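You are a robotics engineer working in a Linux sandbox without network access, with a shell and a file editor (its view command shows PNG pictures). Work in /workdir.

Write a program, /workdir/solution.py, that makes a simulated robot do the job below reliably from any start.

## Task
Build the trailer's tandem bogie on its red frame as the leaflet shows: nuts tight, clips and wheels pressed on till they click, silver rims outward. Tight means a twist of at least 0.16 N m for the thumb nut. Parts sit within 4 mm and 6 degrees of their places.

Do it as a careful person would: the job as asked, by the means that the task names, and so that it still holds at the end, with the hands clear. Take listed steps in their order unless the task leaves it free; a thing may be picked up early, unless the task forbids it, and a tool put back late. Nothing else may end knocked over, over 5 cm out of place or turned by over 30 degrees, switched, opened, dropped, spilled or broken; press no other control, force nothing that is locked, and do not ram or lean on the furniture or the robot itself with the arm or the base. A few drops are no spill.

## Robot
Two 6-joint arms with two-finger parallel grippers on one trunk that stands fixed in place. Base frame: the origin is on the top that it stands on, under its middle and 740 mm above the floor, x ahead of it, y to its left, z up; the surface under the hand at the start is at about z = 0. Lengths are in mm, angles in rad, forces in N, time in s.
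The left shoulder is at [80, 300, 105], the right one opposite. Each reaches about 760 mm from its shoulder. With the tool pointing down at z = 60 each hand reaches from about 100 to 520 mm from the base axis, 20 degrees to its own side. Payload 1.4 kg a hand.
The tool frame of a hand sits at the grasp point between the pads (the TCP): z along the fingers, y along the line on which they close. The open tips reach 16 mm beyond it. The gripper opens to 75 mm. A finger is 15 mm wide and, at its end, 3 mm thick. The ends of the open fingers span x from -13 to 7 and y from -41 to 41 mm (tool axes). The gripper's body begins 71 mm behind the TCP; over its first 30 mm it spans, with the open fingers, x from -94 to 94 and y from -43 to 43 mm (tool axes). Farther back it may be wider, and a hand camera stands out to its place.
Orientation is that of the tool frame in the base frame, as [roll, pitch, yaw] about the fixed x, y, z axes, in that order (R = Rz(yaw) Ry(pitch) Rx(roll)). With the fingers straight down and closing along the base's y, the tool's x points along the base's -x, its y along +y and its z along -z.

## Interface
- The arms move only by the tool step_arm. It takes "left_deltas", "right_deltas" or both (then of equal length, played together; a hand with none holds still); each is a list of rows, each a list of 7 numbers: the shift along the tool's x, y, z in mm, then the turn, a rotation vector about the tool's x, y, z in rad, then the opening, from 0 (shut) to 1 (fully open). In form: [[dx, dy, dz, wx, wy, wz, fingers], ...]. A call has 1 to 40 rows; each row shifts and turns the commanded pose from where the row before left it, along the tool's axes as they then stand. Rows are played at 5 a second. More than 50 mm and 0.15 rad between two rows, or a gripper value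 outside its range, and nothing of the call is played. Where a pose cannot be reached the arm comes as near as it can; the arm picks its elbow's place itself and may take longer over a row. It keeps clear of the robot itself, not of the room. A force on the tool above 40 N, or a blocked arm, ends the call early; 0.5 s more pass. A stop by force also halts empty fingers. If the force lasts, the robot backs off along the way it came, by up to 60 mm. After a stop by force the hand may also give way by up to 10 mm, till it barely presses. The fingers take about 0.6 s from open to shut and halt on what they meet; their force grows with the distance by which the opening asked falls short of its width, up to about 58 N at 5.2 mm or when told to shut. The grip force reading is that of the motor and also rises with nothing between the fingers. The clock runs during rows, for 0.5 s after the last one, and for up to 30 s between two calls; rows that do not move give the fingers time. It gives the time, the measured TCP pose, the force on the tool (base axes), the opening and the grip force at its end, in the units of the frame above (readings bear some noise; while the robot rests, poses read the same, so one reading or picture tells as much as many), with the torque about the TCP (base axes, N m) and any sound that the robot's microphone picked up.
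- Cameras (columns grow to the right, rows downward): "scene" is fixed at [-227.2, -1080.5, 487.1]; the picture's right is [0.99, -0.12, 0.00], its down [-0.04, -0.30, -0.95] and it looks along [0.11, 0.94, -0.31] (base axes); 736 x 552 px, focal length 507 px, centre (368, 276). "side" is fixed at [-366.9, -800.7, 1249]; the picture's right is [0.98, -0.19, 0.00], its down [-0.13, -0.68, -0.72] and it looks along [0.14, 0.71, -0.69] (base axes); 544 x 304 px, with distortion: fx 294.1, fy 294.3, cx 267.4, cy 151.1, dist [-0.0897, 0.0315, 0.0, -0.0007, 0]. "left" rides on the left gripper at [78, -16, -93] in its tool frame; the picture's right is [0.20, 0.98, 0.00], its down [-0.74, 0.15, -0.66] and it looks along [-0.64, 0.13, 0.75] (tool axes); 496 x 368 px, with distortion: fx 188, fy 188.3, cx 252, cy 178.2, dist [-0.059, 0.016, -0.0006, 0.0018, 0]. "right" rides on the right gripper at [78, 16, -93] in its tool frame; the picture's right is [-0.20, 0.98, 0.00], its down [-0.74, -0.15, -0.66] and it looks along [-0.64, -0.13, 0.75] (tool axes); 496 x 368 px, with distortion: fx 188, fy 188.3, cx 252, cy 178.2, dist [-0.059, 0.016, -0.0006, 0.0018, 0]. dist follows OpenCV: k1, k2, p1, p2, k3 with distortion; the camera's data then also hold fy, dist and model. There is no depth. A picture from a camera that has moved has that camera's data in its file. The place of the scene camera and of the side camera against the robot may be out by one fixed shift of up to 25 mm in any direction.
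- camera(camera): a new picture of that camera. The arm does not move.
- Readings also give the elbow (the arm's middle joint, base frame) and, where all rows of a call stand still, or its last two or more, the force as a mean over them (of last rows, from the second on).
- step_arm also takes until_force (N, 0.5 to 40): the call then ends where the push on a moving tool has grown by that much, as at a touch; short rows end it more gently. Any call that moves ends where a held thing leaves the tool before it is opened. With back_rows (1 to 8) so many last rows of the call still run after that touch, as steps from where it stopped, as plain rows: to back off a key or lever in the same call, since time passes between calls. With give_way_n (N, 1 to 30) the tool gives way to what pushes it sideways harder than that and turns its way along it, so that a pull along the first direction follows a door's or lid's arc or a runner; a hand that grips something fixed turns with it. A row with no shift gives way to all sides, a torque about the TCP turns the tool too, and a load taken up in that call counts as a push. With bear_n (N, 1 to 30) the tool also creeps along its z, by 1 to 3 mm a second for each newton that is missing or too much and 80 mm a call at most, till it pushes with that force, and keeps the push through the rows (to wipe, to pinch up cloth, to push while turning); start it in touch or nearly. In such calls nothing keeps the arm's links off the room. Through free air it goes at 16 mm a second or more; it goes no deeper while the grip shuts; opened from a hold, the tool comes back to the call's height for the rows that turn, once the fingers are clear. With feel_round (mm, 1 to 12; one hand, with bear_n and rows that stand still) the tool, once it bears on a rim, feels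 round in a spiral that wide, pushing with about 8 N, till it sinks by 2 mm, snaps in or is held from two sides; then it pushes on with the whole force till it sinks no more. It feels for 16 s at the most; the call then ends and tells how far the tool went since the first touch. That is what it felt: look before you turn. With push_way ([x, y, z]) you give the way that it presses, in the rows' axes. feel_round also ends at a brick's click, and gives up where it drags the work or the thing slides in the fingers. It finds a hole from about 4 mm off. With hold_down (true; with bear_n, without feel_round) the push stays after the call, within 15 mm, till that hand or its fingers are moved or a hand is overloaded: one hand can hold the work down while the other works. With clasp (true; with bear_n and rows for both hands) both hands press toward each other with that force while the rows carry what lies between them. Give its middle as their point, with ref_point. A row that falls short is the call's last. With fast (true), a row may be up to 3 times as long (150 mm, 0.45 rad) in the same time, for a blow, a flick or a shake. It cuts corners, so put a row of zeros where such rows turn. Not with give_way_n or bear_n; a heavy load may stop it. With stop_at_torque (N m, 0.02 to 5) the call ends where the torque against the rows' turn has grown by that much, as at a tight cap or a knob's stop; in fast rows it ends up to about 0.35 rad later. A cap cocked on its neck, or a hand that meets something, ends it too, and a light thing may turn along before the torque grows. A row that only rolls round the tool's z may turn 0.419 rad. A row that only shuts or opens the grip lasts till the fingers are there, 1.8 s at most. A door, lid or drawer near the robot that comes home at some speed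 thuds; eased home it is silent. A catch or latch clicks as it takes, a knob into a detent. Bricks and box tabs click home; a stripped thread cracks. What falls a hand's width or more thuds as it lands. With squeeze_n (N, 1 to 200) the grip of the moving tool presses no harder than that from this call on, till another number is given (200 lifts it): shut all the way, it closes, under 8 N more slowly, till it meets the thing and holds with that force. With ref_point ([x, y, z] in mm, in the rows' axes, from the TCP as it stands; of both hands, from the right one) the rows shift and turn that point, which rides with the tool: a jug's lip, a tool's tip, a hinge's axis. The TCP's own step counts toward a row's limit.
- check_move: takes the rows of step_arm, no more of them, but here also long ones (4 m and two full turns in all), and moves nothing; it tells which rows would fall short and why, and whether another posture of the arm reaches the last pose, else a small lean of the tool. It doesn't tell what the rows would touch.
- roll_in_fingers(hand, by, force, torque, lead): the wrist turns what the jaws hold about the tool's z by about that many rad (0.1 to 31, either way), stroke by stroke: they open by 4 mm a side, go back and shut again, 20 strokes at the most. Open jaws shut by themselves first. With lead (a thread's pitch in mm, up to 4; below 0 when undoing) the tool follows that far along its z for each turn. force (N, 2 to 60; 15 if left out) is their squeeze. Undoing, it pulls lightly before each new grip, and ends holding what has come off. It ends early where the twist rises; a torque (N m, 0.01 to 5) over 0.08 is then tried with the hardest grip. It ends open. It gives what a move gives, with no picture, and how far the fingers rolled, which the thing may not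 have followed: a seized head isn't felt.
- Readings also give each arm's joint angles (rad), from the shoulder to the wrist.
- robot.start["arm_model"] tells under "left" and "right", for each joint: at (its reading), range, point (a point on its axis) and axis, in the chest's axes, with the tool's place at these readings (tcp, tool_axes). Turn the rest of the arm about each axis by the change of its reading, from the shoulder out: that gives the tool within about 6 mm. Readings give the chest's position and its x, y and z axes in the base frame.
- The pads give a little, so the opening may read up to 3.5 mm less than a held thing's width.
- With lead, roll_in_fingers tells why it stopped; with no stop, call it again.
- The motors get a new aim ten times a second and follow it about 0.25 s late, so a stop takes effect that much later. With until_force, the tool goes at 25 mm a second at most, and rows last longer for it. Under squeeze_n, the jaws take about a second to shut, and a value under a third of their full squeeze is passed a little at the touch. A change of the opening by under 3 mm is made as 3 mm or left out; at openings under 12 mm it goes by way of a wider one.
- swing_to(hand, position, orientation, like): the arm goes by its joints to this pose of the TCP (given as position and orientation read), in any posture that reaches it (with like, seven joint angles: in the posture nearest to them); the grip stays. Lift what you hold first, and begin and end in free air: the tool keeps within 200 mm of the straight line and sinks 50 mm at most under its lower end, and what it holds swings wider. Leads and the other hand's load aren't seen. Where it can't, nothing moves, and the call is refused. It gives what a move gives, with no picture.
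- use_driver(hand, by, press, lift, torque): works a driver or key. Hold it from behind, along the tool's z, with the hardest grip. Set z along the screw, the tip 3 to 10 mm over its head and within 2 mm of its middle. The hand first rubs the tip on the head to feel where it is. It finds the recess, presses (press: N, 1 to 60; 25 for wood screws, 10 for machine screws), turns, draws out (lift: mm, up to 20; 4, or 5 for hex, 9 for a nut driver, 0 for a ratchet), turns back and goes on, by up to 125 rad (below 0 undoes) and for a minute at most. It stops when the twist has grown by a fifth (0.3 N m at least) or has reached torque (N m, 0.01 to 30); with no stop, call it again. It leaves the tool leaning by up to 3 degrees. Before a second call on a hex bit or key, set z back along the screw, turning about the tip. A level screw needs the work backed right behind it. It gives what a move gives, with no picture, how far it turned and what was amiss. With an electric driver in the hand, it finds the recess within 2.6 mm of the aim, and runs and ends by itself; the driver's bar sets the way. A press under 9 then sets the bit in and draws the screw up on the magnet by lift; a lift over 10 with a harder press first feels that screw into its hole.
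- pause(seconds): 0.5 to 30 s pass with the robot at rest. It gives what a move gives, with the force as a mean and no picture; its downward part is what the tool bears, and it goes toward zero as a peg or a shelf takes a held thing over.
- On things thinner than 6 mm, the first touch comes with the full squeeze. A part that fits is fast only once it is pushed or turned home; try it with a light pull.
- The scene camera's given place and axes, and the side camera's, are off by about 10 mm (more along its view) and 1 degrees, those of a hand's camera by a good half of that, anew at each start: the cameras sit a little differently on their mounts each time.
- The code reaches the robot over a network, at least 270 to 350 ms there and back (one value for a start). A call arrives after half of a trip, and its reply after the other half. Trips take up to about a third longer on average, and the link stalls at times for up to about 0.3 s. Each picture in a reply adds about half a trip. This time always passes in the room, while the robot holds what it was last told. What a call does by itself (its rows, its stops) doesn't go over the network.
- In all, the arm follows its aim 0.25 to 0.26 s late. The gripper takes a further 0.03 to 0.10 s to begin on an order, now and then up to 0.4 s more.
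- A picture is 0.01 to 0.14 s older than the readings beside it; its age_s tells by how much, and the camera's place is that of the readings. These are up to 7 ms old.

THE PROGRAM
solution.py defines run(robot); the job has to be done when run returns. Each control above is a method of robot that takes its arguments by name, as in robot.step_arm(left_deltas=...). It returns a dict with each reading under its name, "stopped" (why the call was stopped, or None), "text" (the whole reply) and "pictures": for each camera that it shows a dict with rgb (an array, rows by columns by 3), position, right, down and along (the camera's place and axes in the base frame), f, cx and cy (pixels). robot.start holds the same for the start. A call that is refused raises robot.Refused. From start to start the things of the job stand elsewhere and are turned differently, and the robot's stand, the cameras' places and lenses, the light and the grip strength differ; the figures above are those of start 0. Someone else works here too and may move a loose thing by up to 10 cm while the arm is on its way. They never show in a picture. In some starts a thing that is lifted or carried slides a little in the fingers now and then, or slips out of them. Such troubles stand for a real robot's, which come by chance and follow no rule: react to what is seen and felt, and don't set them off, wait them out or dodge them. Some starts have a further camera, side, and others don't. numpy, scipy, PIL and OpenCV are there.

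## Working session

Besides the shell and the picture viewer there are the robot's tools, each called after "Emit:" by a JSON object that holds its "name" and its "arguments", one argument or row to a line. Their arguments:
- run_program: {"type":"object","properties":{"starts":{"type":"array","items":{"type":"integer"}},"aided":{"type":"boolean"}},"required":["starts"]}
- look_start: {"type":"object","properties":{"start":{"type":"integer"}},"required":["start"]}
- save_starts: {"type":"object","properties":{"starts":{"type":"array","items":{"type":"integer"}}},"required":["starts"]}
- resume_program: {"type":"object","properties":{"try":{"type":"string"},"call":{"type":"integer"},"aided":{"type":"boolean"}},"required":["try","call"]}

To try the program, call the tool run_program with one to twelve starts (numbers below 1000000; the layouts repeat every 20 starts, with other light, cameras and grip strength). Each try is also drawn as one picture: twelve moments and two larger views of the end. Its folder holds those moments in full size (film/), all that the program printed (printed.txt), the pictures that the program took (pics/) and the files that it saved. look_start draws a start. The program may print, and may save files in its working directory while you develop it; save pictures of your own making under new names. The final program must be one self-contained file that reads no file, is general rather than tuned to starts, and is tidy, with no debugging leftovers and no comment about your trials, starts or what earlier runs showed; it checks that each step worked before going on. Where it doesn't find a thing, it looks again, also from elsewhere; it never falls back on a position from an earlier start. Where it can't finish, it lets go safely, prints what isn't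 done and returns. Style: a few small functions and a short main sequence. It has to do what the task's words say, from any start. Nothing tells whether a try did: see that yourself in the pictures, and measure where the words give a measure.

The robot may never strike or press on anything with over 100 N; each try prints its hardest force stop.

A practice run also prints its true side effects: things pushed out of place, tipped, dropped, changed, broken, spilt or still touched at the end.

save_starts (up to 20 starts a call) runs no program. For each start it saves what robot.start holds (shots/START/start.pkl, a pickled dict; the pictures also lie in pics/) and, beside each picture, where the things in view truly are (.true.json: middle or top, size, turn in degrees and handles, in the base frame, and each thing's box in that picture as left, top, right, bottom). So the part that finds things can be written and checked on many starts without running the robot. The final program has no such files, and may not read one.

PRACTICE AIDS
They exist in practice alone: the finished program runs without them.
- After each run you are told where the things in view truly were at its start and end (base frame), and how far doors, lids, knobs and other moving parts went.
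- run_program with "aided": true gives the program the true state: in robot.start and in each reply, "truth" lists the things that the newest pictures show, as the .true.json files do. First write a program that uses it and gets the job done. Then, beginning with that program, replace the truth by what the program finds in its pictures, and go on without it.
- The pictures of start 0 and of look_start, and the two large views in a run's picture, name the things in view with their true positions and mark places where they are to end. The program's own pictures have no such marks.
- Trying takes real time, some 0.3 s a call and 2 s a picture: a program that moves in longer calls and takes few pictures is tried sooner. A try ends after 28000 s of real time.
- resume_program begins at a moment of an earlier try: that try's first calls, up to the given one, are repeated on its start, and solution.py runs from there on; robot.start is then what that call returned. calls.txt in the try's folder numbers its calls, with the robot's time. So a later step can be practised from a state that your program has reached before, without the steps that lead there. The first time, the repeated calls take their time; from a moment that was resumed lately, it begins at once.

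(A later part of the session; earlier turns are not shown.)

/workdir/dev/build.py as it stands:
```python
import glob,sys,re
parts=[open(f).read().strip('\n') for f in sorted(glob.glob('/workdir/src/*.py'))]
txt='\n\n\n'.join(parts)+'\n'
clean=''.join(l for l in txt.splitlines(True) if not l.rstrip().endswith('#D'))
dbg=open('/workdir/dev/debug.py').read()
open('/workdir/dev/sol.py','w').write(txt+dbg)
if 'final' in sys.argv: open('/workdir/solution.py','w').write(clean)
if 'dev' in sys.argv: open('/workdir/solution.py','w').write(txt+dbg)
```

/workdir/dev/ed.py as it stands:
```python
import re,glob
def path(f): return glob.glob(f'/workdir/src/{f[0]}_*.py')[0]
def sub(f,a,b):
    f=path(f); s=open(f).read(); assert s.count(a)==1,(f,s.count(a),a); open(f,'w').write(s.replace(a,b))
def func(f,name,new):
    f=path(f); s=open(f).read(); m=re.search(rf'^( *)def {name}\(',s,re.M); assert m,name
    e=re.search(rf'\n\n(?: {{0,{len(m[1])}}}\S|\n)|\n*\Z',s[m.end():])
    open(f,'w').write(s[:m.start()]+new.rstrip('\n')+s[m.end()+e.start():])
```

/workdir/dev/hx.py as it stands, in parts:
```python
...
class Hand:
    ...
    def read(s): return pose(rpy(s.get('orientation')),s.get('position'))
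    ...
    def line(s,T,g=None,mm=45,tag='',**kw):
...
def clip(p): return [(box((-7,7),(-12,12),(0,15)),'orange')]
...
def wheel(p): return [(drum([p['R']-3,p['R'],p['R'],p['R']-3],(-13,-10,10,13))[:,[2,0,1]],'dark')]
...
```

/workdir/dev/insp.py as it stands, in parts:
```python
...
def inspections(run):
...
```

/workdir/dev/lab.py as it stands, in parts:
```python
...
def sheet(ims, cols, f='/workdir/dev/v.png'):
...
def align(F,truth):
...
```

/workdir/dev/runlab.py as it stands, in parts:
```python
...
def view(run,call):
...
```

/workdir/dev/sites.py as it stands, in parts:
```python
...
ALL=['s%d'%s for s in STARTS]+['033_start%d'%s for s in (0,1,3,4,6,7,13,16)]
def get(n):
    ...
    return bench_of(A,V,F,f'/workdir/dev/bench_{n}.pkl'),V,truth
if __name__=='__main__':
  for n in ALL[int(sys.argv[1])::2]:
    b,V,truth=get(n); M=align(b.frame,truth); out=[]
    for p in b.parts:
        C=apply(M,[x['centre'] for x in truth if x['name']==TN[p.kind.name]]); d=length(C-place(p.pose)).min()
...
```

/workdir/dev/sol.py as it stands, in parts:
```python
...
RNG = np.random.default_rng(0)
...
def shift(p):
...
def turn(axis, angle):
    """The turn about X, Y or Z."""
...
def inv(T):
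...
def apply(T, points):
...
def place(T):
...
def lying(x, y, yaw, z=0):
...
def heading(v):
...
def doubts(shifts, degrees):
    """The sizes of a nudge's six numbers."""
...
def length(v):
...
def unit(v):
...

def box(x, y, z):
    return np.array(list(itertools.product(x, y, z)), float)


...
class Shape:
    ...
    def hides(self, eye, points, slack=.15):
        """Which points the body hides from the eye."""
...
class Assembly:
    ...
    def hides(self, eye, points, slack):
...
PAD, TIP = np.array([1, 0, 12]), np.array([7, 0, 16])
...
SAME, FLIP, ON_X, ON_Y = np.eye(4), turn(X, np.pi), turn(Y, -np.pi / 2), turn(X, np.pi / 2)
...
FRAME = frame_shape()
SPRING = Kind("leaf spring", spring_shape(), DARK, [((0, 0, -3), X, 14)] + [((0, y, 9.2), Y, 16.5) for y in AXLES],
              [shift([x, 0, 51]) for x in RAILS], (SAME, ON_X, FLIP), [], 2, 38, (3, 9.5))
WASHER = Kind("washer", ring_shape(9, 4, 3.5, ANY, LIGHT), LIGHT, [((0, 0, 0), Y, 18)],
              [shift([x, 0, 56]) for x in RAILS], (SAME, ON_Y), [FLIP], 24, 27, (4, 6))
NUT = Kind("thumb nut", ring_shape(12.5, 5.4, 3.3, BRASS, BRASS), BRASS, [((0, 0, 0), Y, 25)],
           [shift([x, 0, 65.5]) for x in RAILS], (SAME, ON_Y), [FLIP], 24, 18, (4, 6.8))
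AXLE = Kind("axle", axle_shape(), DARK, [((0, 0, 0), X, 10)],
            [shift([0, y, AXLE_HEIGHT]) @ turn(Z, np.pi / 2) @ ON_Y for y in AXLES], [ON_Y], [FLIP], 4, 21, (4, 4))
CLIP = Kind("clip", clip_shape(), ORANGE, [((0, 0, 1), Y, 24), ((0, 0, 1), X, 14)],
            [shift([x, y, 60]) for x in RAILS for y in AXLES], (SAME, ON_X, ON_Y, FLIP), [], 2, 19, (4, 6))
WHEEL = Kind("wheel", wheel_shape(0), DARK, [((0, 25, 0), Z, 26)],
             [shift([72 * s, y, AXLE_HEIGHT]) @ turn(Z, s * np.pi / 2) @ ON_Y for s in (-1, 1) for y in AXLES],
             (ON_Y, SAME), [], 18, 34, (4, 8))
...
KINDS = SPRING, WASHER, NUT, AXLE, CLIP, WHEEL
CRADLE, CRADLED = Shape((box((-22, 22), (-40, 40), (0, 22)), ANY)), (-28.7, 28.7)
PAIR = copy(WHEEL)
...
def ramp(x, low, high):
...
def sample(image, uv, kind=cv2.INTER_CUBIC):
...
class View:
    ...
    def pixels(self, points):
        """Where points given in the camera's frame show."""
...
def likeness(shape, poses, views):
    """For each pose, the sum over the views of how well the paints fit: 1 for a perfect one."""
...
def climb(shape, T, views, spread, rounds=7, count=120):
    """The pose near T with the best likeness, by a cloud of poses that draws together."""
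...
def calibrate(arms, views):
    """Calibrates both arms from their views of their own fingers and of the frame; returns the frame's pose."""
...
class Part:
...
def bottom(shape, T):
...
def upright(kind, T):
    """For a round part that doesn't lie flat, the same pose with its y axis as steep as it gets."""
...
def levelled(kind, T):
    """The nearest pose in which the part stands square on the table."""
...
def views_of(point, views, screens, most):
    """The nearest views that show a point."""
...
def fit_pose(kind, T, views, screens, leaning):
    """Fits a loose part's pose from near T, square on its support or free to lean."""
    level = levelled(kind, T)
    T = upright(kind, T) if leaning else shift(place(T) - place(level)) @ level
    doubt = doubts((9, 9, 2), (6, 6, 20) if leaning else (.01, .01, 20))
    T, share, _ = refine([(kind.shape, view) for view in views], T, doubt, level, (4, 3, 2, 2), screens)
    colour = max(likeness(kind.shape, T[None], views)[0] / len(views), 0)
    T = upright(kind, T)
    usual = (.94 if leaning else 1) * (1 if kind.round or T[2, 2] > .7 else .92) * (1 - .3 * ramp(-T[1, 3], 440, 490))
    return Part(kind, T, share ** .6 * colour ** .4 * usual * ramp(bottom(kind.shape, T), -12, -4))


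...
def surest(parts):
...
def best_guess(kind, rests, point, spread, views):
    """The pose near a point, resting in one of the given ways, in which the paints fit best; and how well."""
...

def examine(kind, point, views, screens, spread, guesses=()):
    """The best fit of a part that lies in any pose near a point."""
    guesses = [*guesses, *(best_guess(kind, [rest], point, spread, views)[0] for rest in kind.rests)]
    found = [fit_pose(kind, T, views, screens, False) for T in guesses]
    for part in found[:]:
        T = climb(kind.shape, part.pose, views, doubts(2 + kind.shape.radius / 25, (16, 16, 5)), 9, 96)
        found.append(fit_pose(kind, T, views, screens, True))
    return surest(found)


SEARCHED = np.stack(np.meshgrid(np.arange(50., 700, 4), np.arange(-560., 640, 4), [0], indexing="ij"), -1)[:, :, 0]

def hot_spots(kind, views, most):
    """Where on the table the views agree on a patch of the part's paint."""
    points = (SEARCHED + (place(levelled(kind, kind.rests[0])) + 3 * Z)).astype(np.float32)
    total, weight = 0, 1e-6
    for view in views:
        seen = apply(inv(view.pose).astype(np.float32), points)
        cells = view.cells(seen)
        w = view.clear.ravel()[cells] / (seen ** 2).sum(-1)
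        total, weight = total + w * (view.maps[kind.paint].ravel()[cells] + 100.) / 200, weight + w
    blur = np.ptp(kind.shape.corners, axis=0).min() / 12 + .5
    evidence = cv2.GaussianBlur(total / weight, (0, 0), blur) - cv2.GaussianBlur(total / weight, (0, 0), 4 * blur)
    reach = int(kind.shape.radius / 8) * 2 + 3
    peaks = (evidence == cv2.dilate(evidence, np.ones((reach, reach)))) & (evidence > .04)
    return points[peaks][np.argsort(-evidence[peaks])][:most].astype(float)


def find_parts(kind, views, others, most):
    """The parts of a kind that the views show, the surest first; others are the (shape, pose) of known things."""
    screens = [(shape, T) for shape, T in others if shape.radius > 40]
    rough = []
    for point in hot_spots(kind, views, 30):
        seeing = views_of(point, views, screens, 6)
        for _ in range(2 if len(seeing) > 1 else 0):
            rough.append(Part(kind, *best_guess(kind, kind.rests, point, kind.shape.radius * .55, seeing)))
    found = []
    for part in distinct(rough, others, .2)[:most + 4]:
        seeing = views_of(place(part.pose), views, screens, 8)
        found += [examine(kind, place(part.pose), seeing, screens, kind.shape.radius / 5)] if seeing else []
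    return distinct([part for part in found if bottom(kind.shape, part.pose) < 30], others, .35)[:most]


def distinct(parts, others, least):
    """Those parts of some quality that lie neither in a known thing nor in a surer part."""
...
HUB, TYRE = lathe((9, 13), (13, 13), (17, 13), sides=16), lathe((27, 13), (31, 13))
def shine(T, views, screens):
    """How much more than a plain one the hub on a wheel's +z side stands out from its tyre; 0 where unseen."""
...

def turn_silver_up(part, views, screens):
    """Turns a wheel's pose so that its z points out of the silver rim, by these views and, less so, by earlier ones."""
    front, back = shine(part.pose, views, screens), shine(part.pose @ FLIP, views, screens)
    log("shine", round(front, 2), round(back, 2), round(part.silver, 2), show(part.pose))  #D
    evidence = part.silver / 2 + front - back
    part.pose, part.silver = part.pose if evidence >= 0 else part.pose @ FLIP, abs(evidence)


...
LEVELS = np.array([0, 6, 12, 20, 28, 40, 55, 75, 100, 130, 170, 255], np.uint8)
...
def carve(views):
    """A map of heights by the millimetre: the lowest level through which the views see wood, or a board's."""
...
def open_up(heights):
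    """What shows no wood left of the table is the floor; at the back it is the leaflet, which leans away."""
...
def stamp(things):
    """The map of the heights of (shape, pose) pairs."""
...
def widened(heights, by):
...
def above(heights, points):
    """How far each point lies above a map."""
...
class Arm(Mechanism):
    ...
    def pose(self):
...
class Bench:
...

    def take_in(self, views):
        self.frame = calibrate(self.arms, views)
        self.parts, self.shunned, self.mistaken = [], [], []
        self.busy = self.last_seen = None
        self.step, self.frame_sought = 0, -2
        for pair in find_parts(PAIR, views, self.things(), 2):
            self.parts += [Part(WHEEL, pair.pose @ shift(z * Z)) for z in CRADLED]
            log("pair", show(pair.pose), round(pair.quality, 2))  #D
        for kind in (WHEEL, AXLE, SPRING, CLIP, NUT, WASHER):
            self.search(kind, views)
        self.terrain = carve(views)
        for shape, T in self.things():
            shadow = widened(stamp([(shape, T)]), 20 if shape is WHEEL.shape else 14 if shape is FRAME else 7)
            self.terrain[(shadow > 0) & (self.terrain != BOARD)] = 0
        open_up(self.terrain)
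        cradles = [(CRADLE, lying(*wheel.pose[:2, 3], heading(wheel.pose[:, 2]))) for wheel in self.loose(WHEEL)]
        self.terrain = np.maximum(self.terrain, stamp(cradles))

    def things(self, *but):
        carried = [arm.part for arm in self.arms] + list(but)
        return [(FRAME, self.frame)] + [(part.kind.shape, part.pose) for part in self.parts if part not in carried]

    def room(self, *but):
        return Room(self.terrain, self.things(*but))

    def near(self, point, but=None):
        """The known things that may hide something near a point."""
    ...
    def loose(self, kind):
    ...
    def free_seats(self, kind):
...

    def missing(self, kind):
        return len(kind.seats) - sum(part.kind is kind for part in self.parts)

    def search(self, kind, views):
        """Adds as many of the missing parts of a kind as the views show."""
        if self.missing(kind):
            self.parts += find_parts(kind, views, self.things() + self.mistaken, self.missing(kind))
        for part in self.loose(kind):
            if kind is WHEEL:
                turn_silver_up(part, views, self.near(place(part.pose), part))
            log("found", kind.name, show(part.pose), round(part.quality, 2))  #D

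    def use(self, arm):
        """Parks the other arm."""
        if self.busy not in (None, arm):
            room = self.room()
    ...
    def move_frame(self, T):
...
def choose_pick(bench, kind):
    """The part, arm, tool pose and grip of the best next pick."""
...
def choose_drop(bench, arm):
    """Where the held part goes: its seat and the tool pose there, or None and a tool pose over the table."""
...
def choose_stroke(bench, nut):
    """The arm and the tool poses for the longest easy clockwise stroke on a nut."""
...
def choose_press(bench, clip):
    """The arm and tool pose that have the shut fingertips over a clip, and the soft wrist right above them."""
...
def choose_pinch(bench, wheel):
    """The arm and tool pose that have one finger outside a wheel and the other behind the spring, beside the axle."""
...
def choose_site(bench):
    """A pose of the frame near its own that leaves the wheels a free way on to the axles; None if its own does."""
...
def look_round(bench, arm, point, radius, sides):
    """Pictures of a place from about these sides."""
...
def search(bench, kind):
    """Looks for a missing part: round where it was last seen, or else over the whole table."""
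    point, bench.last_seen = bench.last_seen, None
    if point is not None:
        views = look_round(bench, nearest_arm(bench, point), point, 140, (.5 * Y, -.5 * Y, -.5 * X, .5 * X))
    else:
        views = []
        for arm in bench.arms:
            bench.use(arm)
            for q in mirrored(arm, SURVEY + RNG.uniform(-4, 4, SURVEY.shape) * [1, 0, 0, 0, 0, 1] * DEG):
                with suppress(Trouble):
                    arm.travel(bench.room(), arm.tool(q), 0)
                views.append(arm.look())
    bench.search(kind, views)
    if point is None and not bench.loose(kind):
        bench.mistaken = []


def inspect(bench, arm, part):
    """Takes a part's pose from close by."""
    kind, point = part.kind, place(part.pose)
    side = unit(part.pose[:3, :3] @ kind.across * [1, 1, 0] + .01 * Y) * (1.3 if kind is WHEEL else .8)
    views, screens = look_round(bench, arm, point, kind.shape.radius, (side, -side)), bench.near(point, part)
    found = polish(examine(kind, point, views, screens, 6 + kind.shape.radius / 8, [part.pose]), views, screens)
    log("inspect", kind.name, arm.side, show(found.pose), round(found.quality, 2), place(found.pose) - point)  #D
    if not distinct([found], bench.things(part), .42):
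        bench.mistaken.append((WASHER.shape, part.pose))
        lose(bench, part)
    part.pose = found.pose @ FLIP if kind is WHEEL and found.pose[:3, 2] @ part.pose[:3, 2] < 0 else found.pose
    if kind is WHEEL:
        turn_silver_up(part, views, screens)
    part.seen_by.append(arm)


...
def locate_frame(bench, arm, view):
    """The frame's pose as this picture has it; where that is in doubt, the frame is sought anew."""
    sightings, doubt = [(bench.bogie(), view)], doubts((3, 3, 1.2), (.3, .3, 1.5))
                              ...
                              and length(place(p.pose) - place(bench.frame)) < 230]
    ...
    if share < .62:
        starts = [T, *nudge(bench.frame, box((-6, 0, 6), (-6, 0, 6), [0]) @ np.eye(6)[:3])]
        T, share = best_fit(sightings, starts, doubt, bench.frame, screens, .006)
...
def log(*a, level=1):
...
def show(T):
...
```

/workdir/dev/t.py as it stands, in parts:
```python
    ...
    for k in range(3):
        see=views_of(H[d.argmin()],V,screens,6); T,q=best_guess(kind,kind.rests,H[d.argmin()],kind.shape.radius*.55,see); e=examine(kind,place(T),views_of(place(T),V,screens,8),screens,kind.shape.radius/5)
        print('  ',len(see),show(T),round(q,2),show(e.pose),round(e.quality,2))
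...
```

View /workdir/dev/v.png

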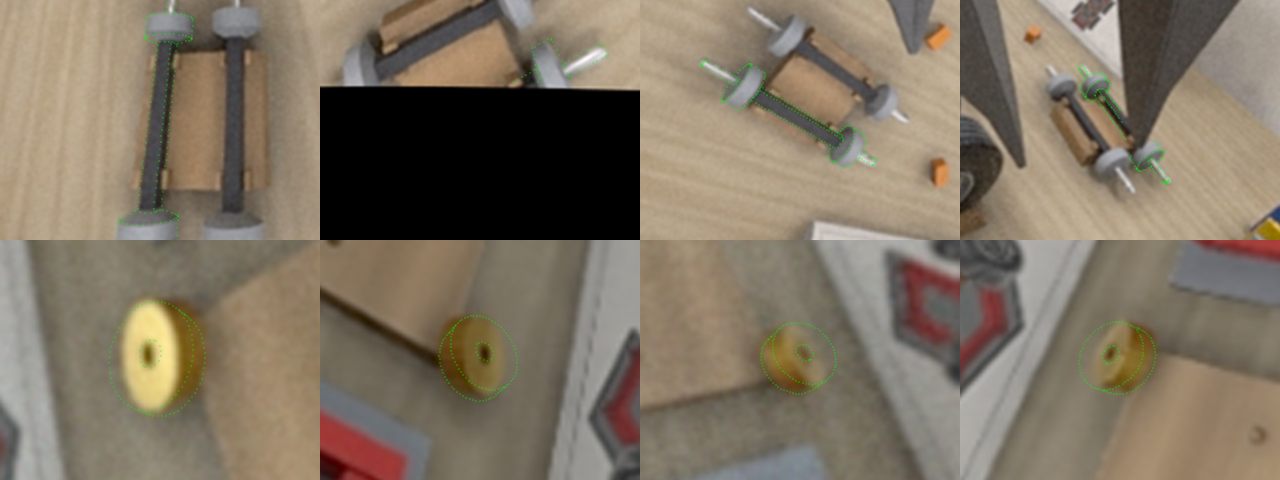

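```bash
cd /workdir/dev && cat > e4.py <<'EOF'
from ed import *
func('e','best_guess','''def best_guess(kind, rests, point, spread, views, lean=0):
    """The pose near a point, resting in one of the given ways, in which the paints fit best; and how well."""
    count = 150 if kind.shape.radius < 20 and not lean else 600
    poses = turn(Y, RNG.uniform(-lean, lean, count)) @ np.array(rests)[RNG.integers(len(rests), size=count)]
    x, y = (point[:2] + RNG.uniform(-spread, spread, (count, 2))).T
    poses = lying(x, y, RNG.uniform(0, 2 * np.pi, count), RNG.choice([0, 0, 8], count) - bottom(kind.shape, poses)) @ poses
    T = poses[likeness(kind.shape, poses, views[:4]).argmax()]
    step = np.clip(spread / 3, 2, 8)
    T = climb(kind.shape, T, views, doubts((step, step, 3), (10 * lean, 10 * lean, 10)), 7, 64)
    return T, likeness(kind.shape, T[None], views)[0] / len(views)
''')
func('e','examine','''def examine(kind, point, views, screens, spread, guesses=()):
    """The best fit of a part that lies in any pose near a point."""
    guesses = [*guesses, *(best_guess(kind, [rest], point, spread, views)[0] for rest in kind.rests)]
    square = [fit_pose(kind, T, views, screens, False) for T in guesses]
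    guesses = [part.pose for part in square] + [best_guess(kind, kind.rests, point, spread, views, 1)[0] for _ in range(2)]
    guesses = [climb(kind.shape, T, views, doubts(2 + kind.shape.radius / 25, (16, 16, 5)), 9, 96) for T in guesses]
    return surest(square + [fit_pose(kind, T, views, screens, True) for T in guesses])
''')
sub('e',' * (1 - .3 * ramp(-T[1, 3], 440, 490))\n','\n    usual *= 1 - .3 * ramp(max(-440 - T[1, 3], 100 - T[0, 3]), 0, 50)\n')
sub('e','''def hot_spots(kind, views, most):
    """Where on the table the views agree on a patch of the part's paint."""''','''def hot_spots(kind, views, others, most):
    """Where on the table, known parts aside, the views agree on a patch of the part's paint."""''')
sub('e','''    evidence = cv2.GaussianBlur(total / weight, (0, 0), blur) - cv2.GaussianBlur(total / weight, (0, 0), 4 * blur)
''','''    share = total / weight * (above(widened(stamp([(s, T) for s, T in others if s is not FRAME]), 4), SEARCHED) == 0)
    evidence = cv2.GaussianBlur(share, (0, 0), blur) - cv2.GaussianBlur(share, (0, 0), 4 * blur)
''')
sub('e','hot_spots(kind, views, 30)','hot_spots(kind, views, others, 30)')
sub('e','''    return distinct([part for part in found if bottom(kind.shape, part.pose) < 30], others, .35)[:most]''','''    return distinct([part for part in found if bottom(kind.shape, part.pose) < 30], others, .33)[:most]''')
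func('h','take_in','''    def take_in(self, views):
        self.frame = calibrate(self.arms, views)
        self.parts, self.shunned, self.mistaken = [], [], []
        self.busy = self.last_seen = None
        self.step, self.frame_sought = 0, -2
        for pair in find_parts(PAIR, views, self.things(), 2):
            self.parts += [Part(WHEEL, pair.pose @ shift(z * Z), pair.quality + .1) for z in CRADLED]
            log("pair", show(pair.pose), round(pair.quality, 2))  #D
        for kind in 2 * (WHEEL, AXLE, SPRING, CLIP, NUT, WASHER):
            self.search(kind, views)
        self.terrain = carve(views)
        self.forget(self.things())
        open_up(self.terrain)
        cradles = [(CRADLE, lying(*wheel.pose[:2, 3], heading(wheel.pose[:, 2]))) for wheel in self.loose(WHEEL)]
        self.terrain = np.maximum(self.terrain, stamp(cradles))
        for part in self.parts:  #D
            log("found", part.kind.name, show(part.pose), round(part.quality, 2), round(part.silver, 2))  #D

    def forget(self, things):
        """Takes known things and their shadows out of the terrain."""
        for shape, T in things:
            shadow = widened(stamp([(shape, T)]), 20 if shape is WHEEL.shape else 14 if shape is FRAME else 7)
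            self.terrain[(shadow > 0) & np.isin(self.terrain, LEVELS)] = 0
''')
func('h','search','''    def search(self, kind, views):
        """Adds as many of the missing parts of a kind as the views show; surer ones oust doubtful ones."""
        doubtful = [part for part in self.parts if part.quality < .5]
        wanted = len(kind.seats) - sum(part.kind is kind and part not in doubtful for part in self.parts)
        found = find_parts(kind, views, self.things(*doubtful) + self.mistaken, wanted) if wanted else []
        kept = distinct(found + doubtful, [], 0)
        spare = [part for part in kept if part.kind is kind][wanted:]
        self.parts = [part for part in self.parts if part not in doubtful] + [part for part in kept if part not in spare]
        for part in self.loose(WHEEL):
            if not part.silver:
                turn_silver_up(part, views, self.near(place(part.pose), part))
''')
sub('h','''    def missing(self, kind):
        return len(kind.seats) - sum(part.kind is kind for part in self.parts)

''','')
sub('j','''    bench.search(kind, views)
''','''    bench.search(kind, views)
    bench.forget([(kind.shape, part.pose) for part in bench.loose(kind)])
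    log("searched", kind.name, [(show(part.pose), round(part.quality, 2)) for part in bench.loose(kind)])  #D
''')
sub('j','''    part.seen_by.append(arm)
''','''    part.quality = 1
    part.seen_by.append(arm)
''')
EOF
python e4.py && python build.py && rm bench_*.pkl && python - <<'EOF'
s=open('sites.py').read()
s=s.replace("    b,V,truth=get(n); M=align(b.frame,truth); out=[]\n","    t0=time.time(); b,V,truth=get(n); M=align(b.frame,truth); out=[round(time.time()-t0)]\n")
open('sites.py','w').write(s)
EOF
export OMP_NUM_THREADS=1; (timeout 570 python sites.py 0 > o0.txt 2>&1 & timeout 570 python sites.py 1 > o1.txt 2>&1; wait); cat o0.txt o1.txt | grep -v cheapest
```

```text
s0 16 [39] site 7.0 4.8 [ 20.  40. -10.]
s5 16 [36, 'washer [396. 636.   9.] q0.61 d238'] site 0.0 0.0 [0. 0. 0.]
s8 16 [37] site 1.0 1.0 [0. 0. 0.]
s14 16 [37, 'washer [419. 167.   8.] q0.48 d2'] site 0.0 0.0 [0. 0. 0.]
s18 16 [32] site 0.0 0.0 [0. 0. 0.]
033_start1 16 [29] site 0.0 0.0 [0. 0. 0.]
033_start4 16 [32, 'clip [254.  82.   6.] q0.73 d87'] site 7.0 3.5 [ 0. 16.  0.]
033_start7 16 [30] site 6.9 3.6 [ 0. 20.  0.]
033_start16 16 [31] site 0.0 0.0 [0. 0. 0.]
s2 16 [36] site 3.0 3.0 [0. 0. 0.]
s6 16 [35] site 0.0 0.0 [0. 0. 0.]
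s11 16 [36] site 7.0 4.1 [-40. -16.   0.]
s15 16 [32] site 1.0 1.0 [0. 0. 0.]
033_start0 16 [29] site 7.0 4.8 [ 16.  40. -10.]
033_start3 16 [28, 'clip [571. 269.   7.] q0.60 d70'] site 0.0 0.0 [0. 0. 0.]
033_start6 16 [31] site 0.0 0.0 [0. 0. 0.]
033_start13 16 [30] site 0.0 0.0 [0. 0. 0.]
```

```bash
cd /workdir/dev && python - <<'EOF'
from ed import *
sub('e','max(-440 - T[1, 3], 100 - T[0, 3])','max(-440 - T[1, 3], T[1, 3] - 560, 100 - T[0, 3])')
EOF
python build.py; cat > t.py <<'EOF'
from sites import *
def face(v,T,n=96):
    g=(np.mgrid[:n,:n].transpose(1,2,0)-n/2+.5)*96/n; P=np.dstack([g[...,1],-g[...,0],np.full((n,n),13)]); uv=v.pixels(apply(inv(v.pose)@T,P.reshape(-1,3))).reshape(n,n,2)
    return (255*(sample(v.rgb,uv)[...,::-1]/255)**.7).astype(np.uint8)
if __name__=='__main__':
  ims=[]
  for n in ('033_start1','033_start13'):
    b,V,truth=get(n)
    for p in b.loose(WHEEL):
        for T in (p.pose,p.pose@FLIP):
            T=upright(WHEEL,T); eyes=np.array([place(inv(T)@v.pose) for v in V]); ok=[k for k in np.argsort(-unit(eyes)[:,2]/length(eyes)) if views_of(place(T@shift(14*Z)),[V[k]],b.near(place(T),p),1) and unit(eyes[k])[2]>.2][:6]
            row=[face(V[k],T) for k in ok]
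            for im,k in zip(row,ok): cv2.putText(im,f'{length(eyes[k]):.0f} {unit(eyes[k])[2]:.1f} {shine(T,[V[k]],b.near(place(T),p)):.1f}',(1,9),0,.33,(0,255,255))
            ims+=row+[np.zeros((96,96,3),np.uint8)]*(7-len(row))
  sheet(ims,14)
EOF
python t.py
```

```text
(no output)
```

View /workdir/dev/v.png

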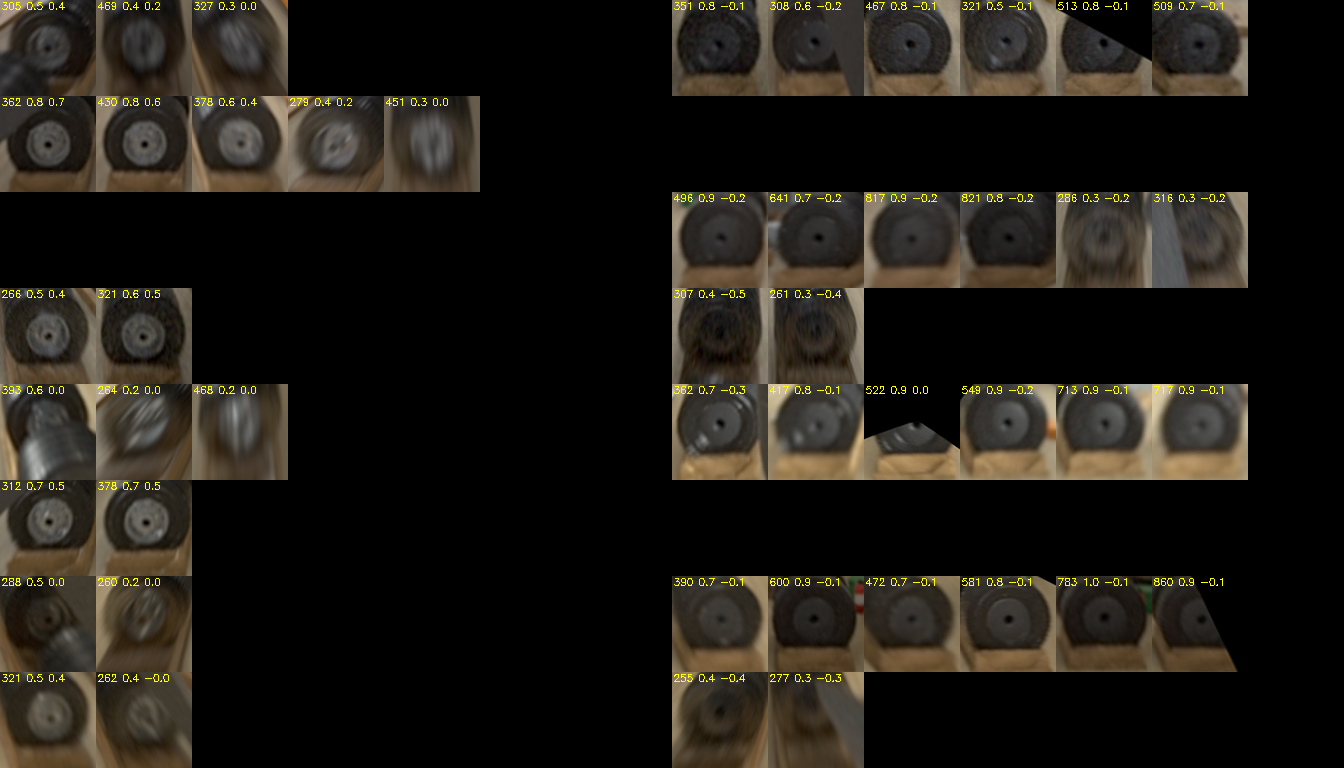

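```bash
cd /workdir/dev && cat > t2.py <<'EOF'
from sites import *
from insp import inspections
def val(T,view,screens):
    eye, tones = place(inv(T) @ view.pose), []
    for points in apply(T, HUB), apply(T, TYRE):
        cells = view.cells(apply(inv(view.pose), points))
        seen = view.clear.ravel()[cells] & (points[:, 2] > min(T[2, 3] - 24, 24))
        for shape, pose in screens:
            seen &= ~shape.hides(place(inv(pose) @ view.pose), apply(inv(pose), points), -3)
        tones.append(np.log(view.rgb.reshape(-1, 3)[cells[seen]].mean(1) + 6))
    if min(map(len, tones)) > 24 and unit(eye)[2]>.2: return unit(eye)[2],length(eye),np.median(tones[0]) - np.median(tones[1]),np.percentile(tones[0],80)-np.median(tones[1])
R=[]
for n in ALL:
    b,V,truth=get(n); W=b.loose(WHEEL)
    for p in W:
        rows=[]; VV=list(V)
        if n[0]=='0':
            for c,cs,kind,side,pp,q,p0,t,tr in inspections(n):
                if kind is WHEEL and length(pp-place(p.pose))<10: VV+=[view(n,k) for k in cs]
        for s,T in ((1,p.pose),(-1,p.pose@FLIP)):
            inner=any(length(place(o.pose)-place(T@shift(57*Z)))<15 for o in W)
            for k,v in enumerate(VV):
                r=val(T,v,b.near(place(T),p) if k<len(V) else [x for x in v.things if 20<length(place(x[1])-place(T))<200])
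                if r: rows.append((s,inner,k>=len(V),*r))
        rows=np.array(rows); w=ramp(rows[:,3],.35,.65)*np.minimum(1,(300/rows[:,4])**2)*np.where(rows[:,1],.2,1); ev=(w*rows[:,0]*(rows[:,5]-.6))
        rows[:,0]*=np.sign(ev.sum()); R.append(rows); print(f'{abs(ev[rows[:,2]==0].sum()):.2f}',end=' ')
    print(n)
R=np.concatenate(R); im=np.full((450,1200,3),255,np.uint8)
for s,inner,close,c,d,a,a2 in R:
    for k,y in enumerate((a,a2)): cv2.circle(im,(int(c*560+600*k),int(380-y*220)),5 if close else 2,(0,0,255) if s>0 else (255,0,0),1 if inner else -1)
cv2.line(im,(0,380-132),(1200,380-132),(0,0,0)); cv2.imwrite('v.png',im)
EOF
python t2.py
```

```text
0.49 0.80 1.37 0.60 s0
0.65 0.58 1.04 0.55 s2
1.02 0.59 0.61 0.67 s5
0.69 1.00 0.40 0.48 s6
2.04 1.11 0.18 0.16 s8
1.16 0.53 1.59 0.89 s11
0.38 0.95 0.29 0.64 s14
0.54 0.15 0.89 0.88 s15
0.26 0.36 1.01 0.72 s18
0.47 0.84 0.55 1.08 033_start0
1.19 0.89 0.38 0.57 033_start1
0.59 1.55 0.58 0.28 033_start3
1.60 0.94 0.27 0.15 033_start4
0.95 0.63 0.39 0.38 033_start6
1.13 0.88 0.09 1.26 033_start7
0.74 0.64 0.55 0.15 033_start13
0.24 0.24 1.25 0.84 033_start16
```

View /workdir/dev/v.png

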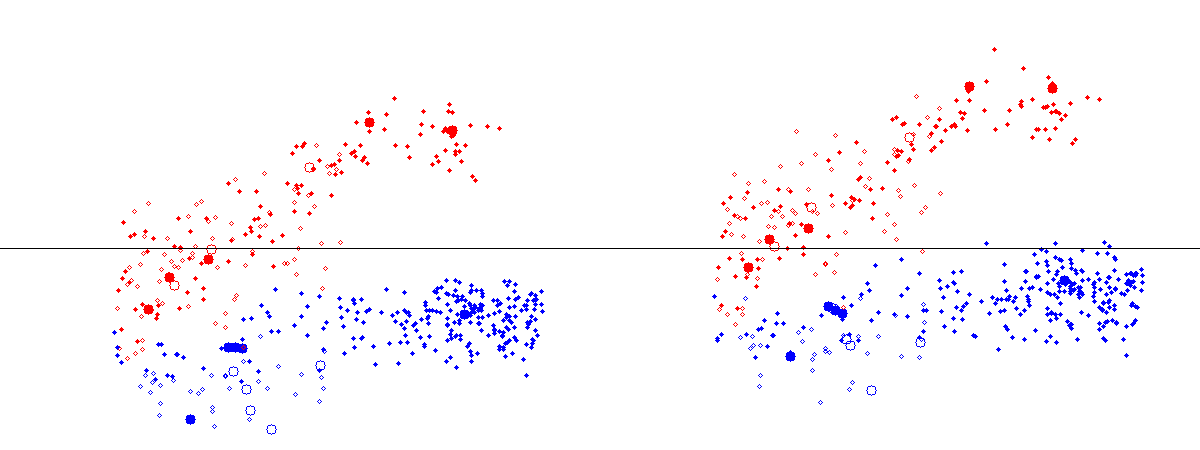

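```bash
cd /workdir/dev && cat > e5.py <<'EOF'
from ed import *
func('e','shine','''def shine(T, view, screens):
    """A picture's evidence that the hub on a wheel's +z side is the silver one, by how it stands out from the tyre."""
    facing, tones = unit(place(inv(T) @ view.pose))[2], []
    for points in apply(T, HUB), apply(T, TYRE):
        cells = view.cells(apply(inv(view.pose), points))
        seen = view.clear.ravel()[cells] & (points[:, 2] > min(T[2, 3] - 24, 24))
        for shape, pose in screens:
            seen &= ~shape.hides(place(inv(pose) @ view.pose), apply(inv(pose), points), -3)
        if seen.sum() < 25:
            return 0
        tones.append(np.log(view.rgb.reshape(-1, 3)[cells[seen]].mean(1) + 6))
    contrast = np.percentile(tones[0], 80) - np.median(tones[1])
    return ramp(facing, .25, .55) * np.clip(contrast - min(.1 + 1.05 * facing, .8), -.4, .4)
''')
func('e','turn_silver_up','''def turn_silver_up(part, views, screens):
    """Turns a wheel's pose so that its z points out of the silver rim, by these views and, less so, by earlier ones."""
    evidence = sum(shine(part.pose, view, screens) - shine(part.pose @ FLIP, view, screens) for view in views)
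    log("shine", round(evidence, 2), round(part.silver, 2), show(part.pose))  #D
    evidence += min(part.silver, 1) * .6
    part.pose, part.silver = part.pose if evidence >= 0 else part.pose @ FLIP, abs(evidence)
''')
sub('j','''        turn_silver_up(part, views, screens)
    part.quality''','''        turn_silver_up(part, views, screens)
        if part.silver < .4:
            turn_silver_up(part, look_round(bench, arm, point, 90, (3 * side, -3 * side)), screens)
    part.quality''')
EOF
python e5.py; python build.py dev; python -m pyflakes sol.py 2>&1 | head; cat > plan.py <<'EOF'
from sites import *
sol.LEVEL=int(sys.argv[2]) if len(sys.argv)>2 else 0
def tl(T): return round(np.degrees(np.arccos(min(1,-T[2,2]))))
if __name__=='__main__':
  for s in ([a for a in ALL if a!='033_start0' and a!='033_start6'][int(sys.argv[1][1])::2] if sys.argv[1][0]=='h' else [sys.argv[1]]):
    b,V,truth=get(s); print('START',s); t0=time.time(); site=choose_site(b)
    if site is not None: b.move_frame(site)
    for kind in KINDS:
        out=[]; t=time.time()
        for n in range(10):
            if not b.free_seats(kind): break
            try:
                part,arm,tool,w=choose_pick(b,kind); b.busy=arm; arm.part,arm.held,arm.grasp=part,inv(tool@shift(PAD)@turn(X,-w.slant)@shift(-PAD))@part.pose,w
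                seat,T=choose_drop(b,arm); arm.part=None; out.append(f'{arm.side[0]}{tl(tool)}>{tl(T)}'+('*' if seat is None else '')+('S' if w.slant else ''))
                if seat is None: part.pose=levelled(kind,T@arm.held)
                else:
                    part.seat=seat; b.move_frame(b.frame)
                    if kind is NUT: a,ts=choose_stroke(b,part); out[-1]+=f' {a.side[0]}{tl(ts[0])} {(len(ts)-1)*7.5:.0f}'
                    if kind is WHEEL: a,T=choose_pinch(b,part); out[-1]+=f' {a.side[0]}{tl(T)}'
                    if kind is CLIP: a,T=choose_press(b,part); out[-1]+=f' {a.side[0]}{tl(T)}'
            except Trouble as e:
                out.append(str(e)); arm.part=None
                for p,k in zip(b.loose(kind),b.free_seats(kind)): p.seat=k
                b.move_frame(b.frame); break
        print(f'  {kind.name[:2]}',','.join(out),end='')
    print()
EOF
export OMP_NUM_THREADS=1; (timeout 570 python plan.py h0 > o0.txt 2>&1 & timeout 570 python plan.py h1 > o1.txt 2>&1; wait); cat o0.txt o1.txt
```

```text
python3.13: No module named pyflakes
START s0
  le l0>0,l10>10  wa l0>0,l30>30  th l10>10 l0 210,r20>20 r10 210  ax r20>20,r0>0*,r10>10Traceback (most recent call last):
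  File "/workdir/dev/plan.py", line 20, in <module>
    if kind is CLIP: a,T=choose_press(b,part); out[-1]+=f' {a.side[0]}{tl(T)}'
                         ~~~~~~~~~~~~^^^^^^^^
  File "/workdir/dev/sol.py", line 1412, in choose_press
    yaw, tilt = box(np.arange(0, 360, 15) * DEG, np.arange(-29, -4, 4) * DEG).T
                ~~~^^^^^^^^^^^^^^^^^^^^^^^^^^^^^^^^^^^^^^^^^^^^^^^^^^^^^^^^^^
TypeError: box() missing 1 required positional argument: 'z'
START s2
  le l10>10,l30>30*,r0>0  wa l10>10,l10>10  th r0>0 r0 210,r10>10 r0 210  ax r0>0,r0>0Traceback (most recent call last):
  File "/workdir/dev/plan.py", line 20, in <module>
    if kind is CLIP: a,T=choose_press(b,part); out[-1]+=f' {a.side[0]}{tl(T)}'
                         ~~~~~~~~~~~~^^^^^^^^
  File "/workdir/dev/sol.py", line 1412, in choose_press
    yaw, tilt = box(np.arange(0, 360, 15) * DEG, np.arange(-29, -4, 4) * DEG).T
                ~~~^^^^^^^^^^^^^^^^^^^^^^^^^^^^^^^^^^^^^^^^^^^^^^^^^^^^^^^^^^
TypeError: box() missing 1 required positional argument: 'z'
```

```bash
cd /workdir/dev && python - <<'EOF'
from ed import *
sub('b','''def box(x, y, z):
    return np.array(list(itertools.product(x, y, z)), float)''','''def box(*values):
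    """Every combination of the values, one to a row: from three pairs, the corners of a box."""
    return np.array(list(itertools.product(*values)), float)''')
sub('j','box((-6, 0, 6), (-6, 0, 6), [0]) @ np.eye(6)[:3]','box((-6, 0, 6), (-6, 0, 6)) @ np.eye(6)[:2]')
EOF
python build.py dev; cat > undefined.py <<'EOF'
import ast,builtins,sys,symtable
src=open(sys.argv[1]).read(); top=symtable.symtable(src,'s','exec'); G={s.get_name() for s in top.get_symbols() if s.is_assigned() or s.is_imported() or s.is_namespace()}|set(dir(builtins)); used=set()
def walk(t):
    for s in t.get_symbols():
        if s.is_global() and s.is_referenced():
            used.add(s.get_name())
            if s.get_name() not in G: print('undefined',s.get_name(),'in',t.get_name())
        elif t.get_type()=='function' and s.is_local() and not s.is_referenced() and not s.get_name().startswith(('_','.')) and not any(s.get_name() in [x.get_name() for x in c.get_symbols()] for c in t.get_children()): print('unused local',s.get_name(),'in',t.get_name())
    for c in t.get_children(): walk(c)
walk(top); print('unused',sorted(G-used-set(dir(builtins))))
EOF
python undefined.py sol.py; export OMP_NUM_THREADS=1; (timeout 570 python plan.py h0 > o0.txt 2>&1 & timeout 570 python plan.py h1 > o1.txt 2>&1; wait); cat o0.txt o1.txt
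```

```text
unused local a in lathe
unused local k in edge_points
unused local eye in hides
unused local points in hides
unused local slack in hides
unused local solids in wheel_shape
unused local opening in hand_shape
unused local around in __init__
unused local screens in refine
unused local reach in refine
unused local sightings in best_fit
unused local doubt in best_fit
unused local screens in best_fit
unused local fits in solve_arms
unused local screens in views_of
unused local screens in examine
unused local points in folding
unused local carried in things
unused local point in near
unused local self in unfinished
unused local kind in loose
unused local self in free_seats
unused local spare in search
unused local room in __init__
unused local mounting in __init__
unused local arm in add_stops
unused local entries in choose_pick
unused local part in choose_pick
unused local room in cheapest
unused local width in cheapest
unused local extra in cheapest
unused local site in choose_hold
unused local bogie in seek_frame
unused local bench in let_go
unused local self in persistent_id
unused local self in persistent_load
unused local cls in lambda
unused local robot in lambda
unused local self in lambda
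unused local robot in lambda
unused ['AXLE_HEIGHT', 'PICS', 'os']
START s0
  le l0>0,l10>10  wa l0>0,l30>30  th l10>10 l0 210,r20>20 r10 210  ax r20>20,r0>0*,r10>10  cl l10>10 l13,l0>0 l13,l20>20 r13,l40>40 r13  wh l10>10 l0,l10>10 l10,r10>10 r5,r1>20 r10
START s5
  le l10>10,l30>40*,l10>10  wa l0>0,l18>10*S,l40>50  th l0>0 l10 210,l30>30 l10 210  ax l20>20,r20>20  cl l10>10 l13,r20>20 r13,l10>10 l13,l40>30*,l20>20 l17  wh l10>10 l10,l10>10 l10,r0>20 r10,r0>20 l20
START s8
  le l20>20,l20>20  wa l20>20,r20>20  th l20>20 r20 150,l40>40 r30 128  ax r20>20,r30>30  cl l30>30 l25,r10>10 r13,r20>20 r17,l20>20 l13  wh l10>30 l20,r10>50 r35,r0>40 r10,l0>60 l50
START s14
  le l0>0,l5>10  wa l20>20,l1>40  th l0>0 l10 135,l20>20 l0 210  ax l0>0,r0>0  cl l0>0 l13,l20>20 r13,l30>30*,r0>0 r13,l20>20*,r20>20 r13  wh r10>10 r10,r10>10 r0,l2>0*,l10>10 l10,l2>0*,l10>10 l0
START s18
  le l9>10,l20>20*,r0>0  wa r0>0,r10>10  th r20>20 r0 210,l20>20 r0 210  ax r0>0,r0>0  cl l10>10 l13,l10>10 l13,r20>20 r13,r0>0 r13  wh r10>10 r5,r10>10 r0,l11>10 l0,l3>20 l5
START 033_start3
  le l20>20,l40>40  wa l20>20,r20>20  th l20>20 r10 210,r20>20 r0 210  ax r10>10,r0>0  cl r10>10 r13,l30>30 r13,l20>20*,r10>10 r13,l15>0*S,l20>20 r13  wh r10>10 r0,r10>10 r10,l20>20 l20,l20>20 r15
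START 033_start7
  le l0>0,l6>10  wa l0>0,l40>40  th l0>0 l10 210,l0>0 l0 210  ax r10>10,r10>10  cl l0>0 l13,l10>10 l13,r0>0*,r10>10 r13,l40>30*,r10>10 r13  wh l0>0 l10,l10>10 l5,r10>10 r10,r10>10 r0
START 033_start16
  le l20>20,l20>20  wa r10>10,l10>10  th l20>20 r10 210,l20>20 l20 165  ax r0>0,r20>20  cl l20>20 l17,l40>40 r13,l0>0 l13,l40>40 r13  wh l10>10 l10,l20>20 l15,r40>20 r15,r10>10 r5
START s2
  le l10>10,l30>30*,r0>0  wa l10>10,l10>10  th r0>0 r0 210,r10>10 r0 210  ax r0>0,r0>0  cl l0>0 l13,r20>20 r13,l10>10 r13,r10>10 r13  wh r10>10 r5,r0>20 r0,r10>30 r25,r30>10 r15
START s6
  le l21>0,l32>40*S,r0>0  wa r10>10,l30>30  th l10>10 r0 210,r20>20 r0 210  ax r0>0,r0>0  cl r0>0 r13,r10>10 r13,r20>20 r13,l10>10 l13  wh l10>10 l0,r10>10 r5,r10>10 r0,l1>0 l0
START s11
  le l20>20,l40>40*,l30>30  wa l20>20,r20>20  th l20>20 r20 158,l30>30 r30 128  ax l20>20,r15>0*S,r20>20  cl l20>20 l13,l30>30 r13,l0>0*,r20>20 r17,l40>40*,l20>20 l21  wh r20>20 r20,r20>40 r10,l10>50 l35,r40>40 r35
START s15
  le l20>20,l30>30  wa r0>0,l20>20  th l20>20 r10 210,l14>60 r10 210  ax r10>10,r20>20  cl l10>10 l13,l20>20 l17,l0>0*,r10>10 r13,r30>30*,r10>10 r13  wh r10>10 r5,r10>10 r10,l0>20 l20,l0>20 l10
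START 033_start1
  le l13>20,l23>30  wa r10>10,l30>30  th l20>20 r10 172,l30>30 r10 210  ax r20>20,r10>10  cl r30>30 r17,r10>10 r13,l10>10 l13,r20>20 r13  wh r10>10 r5,r20>20 r10,l20>20 l15,l20>20 l20
START 033_start4
  le l0>0*,r0>0,l10>10*,r0>0  wa r0>0,l10>10  th r20>20 r0 210,l20>20 r0 210  ax r0>0,r0>0  cl r0>0 r13,l20>20 r13,r20>20 r13,r10>10 r13  wh l0>20 r5,l10>10 r0,r0>0 r0,r10>10 r5
START 033_start13
  le r10>10,l20>20  wa l20>20,l30>30  th l20>20 r0 210,r30>30 r0 210  ax r0>0,r0>0  cl r0>0 r13,r0>0 r13,l10>10 l13,l20>20*,r20>20 r13  wh r0>0 r0,r10>10 r0,l0>20 l5,l0>20 r10
```

```bash
cd /workdir/dev && echo '{"troubles":12,"calls":2000}' > config.json && python build.py dev
```

```text
(no output)
```

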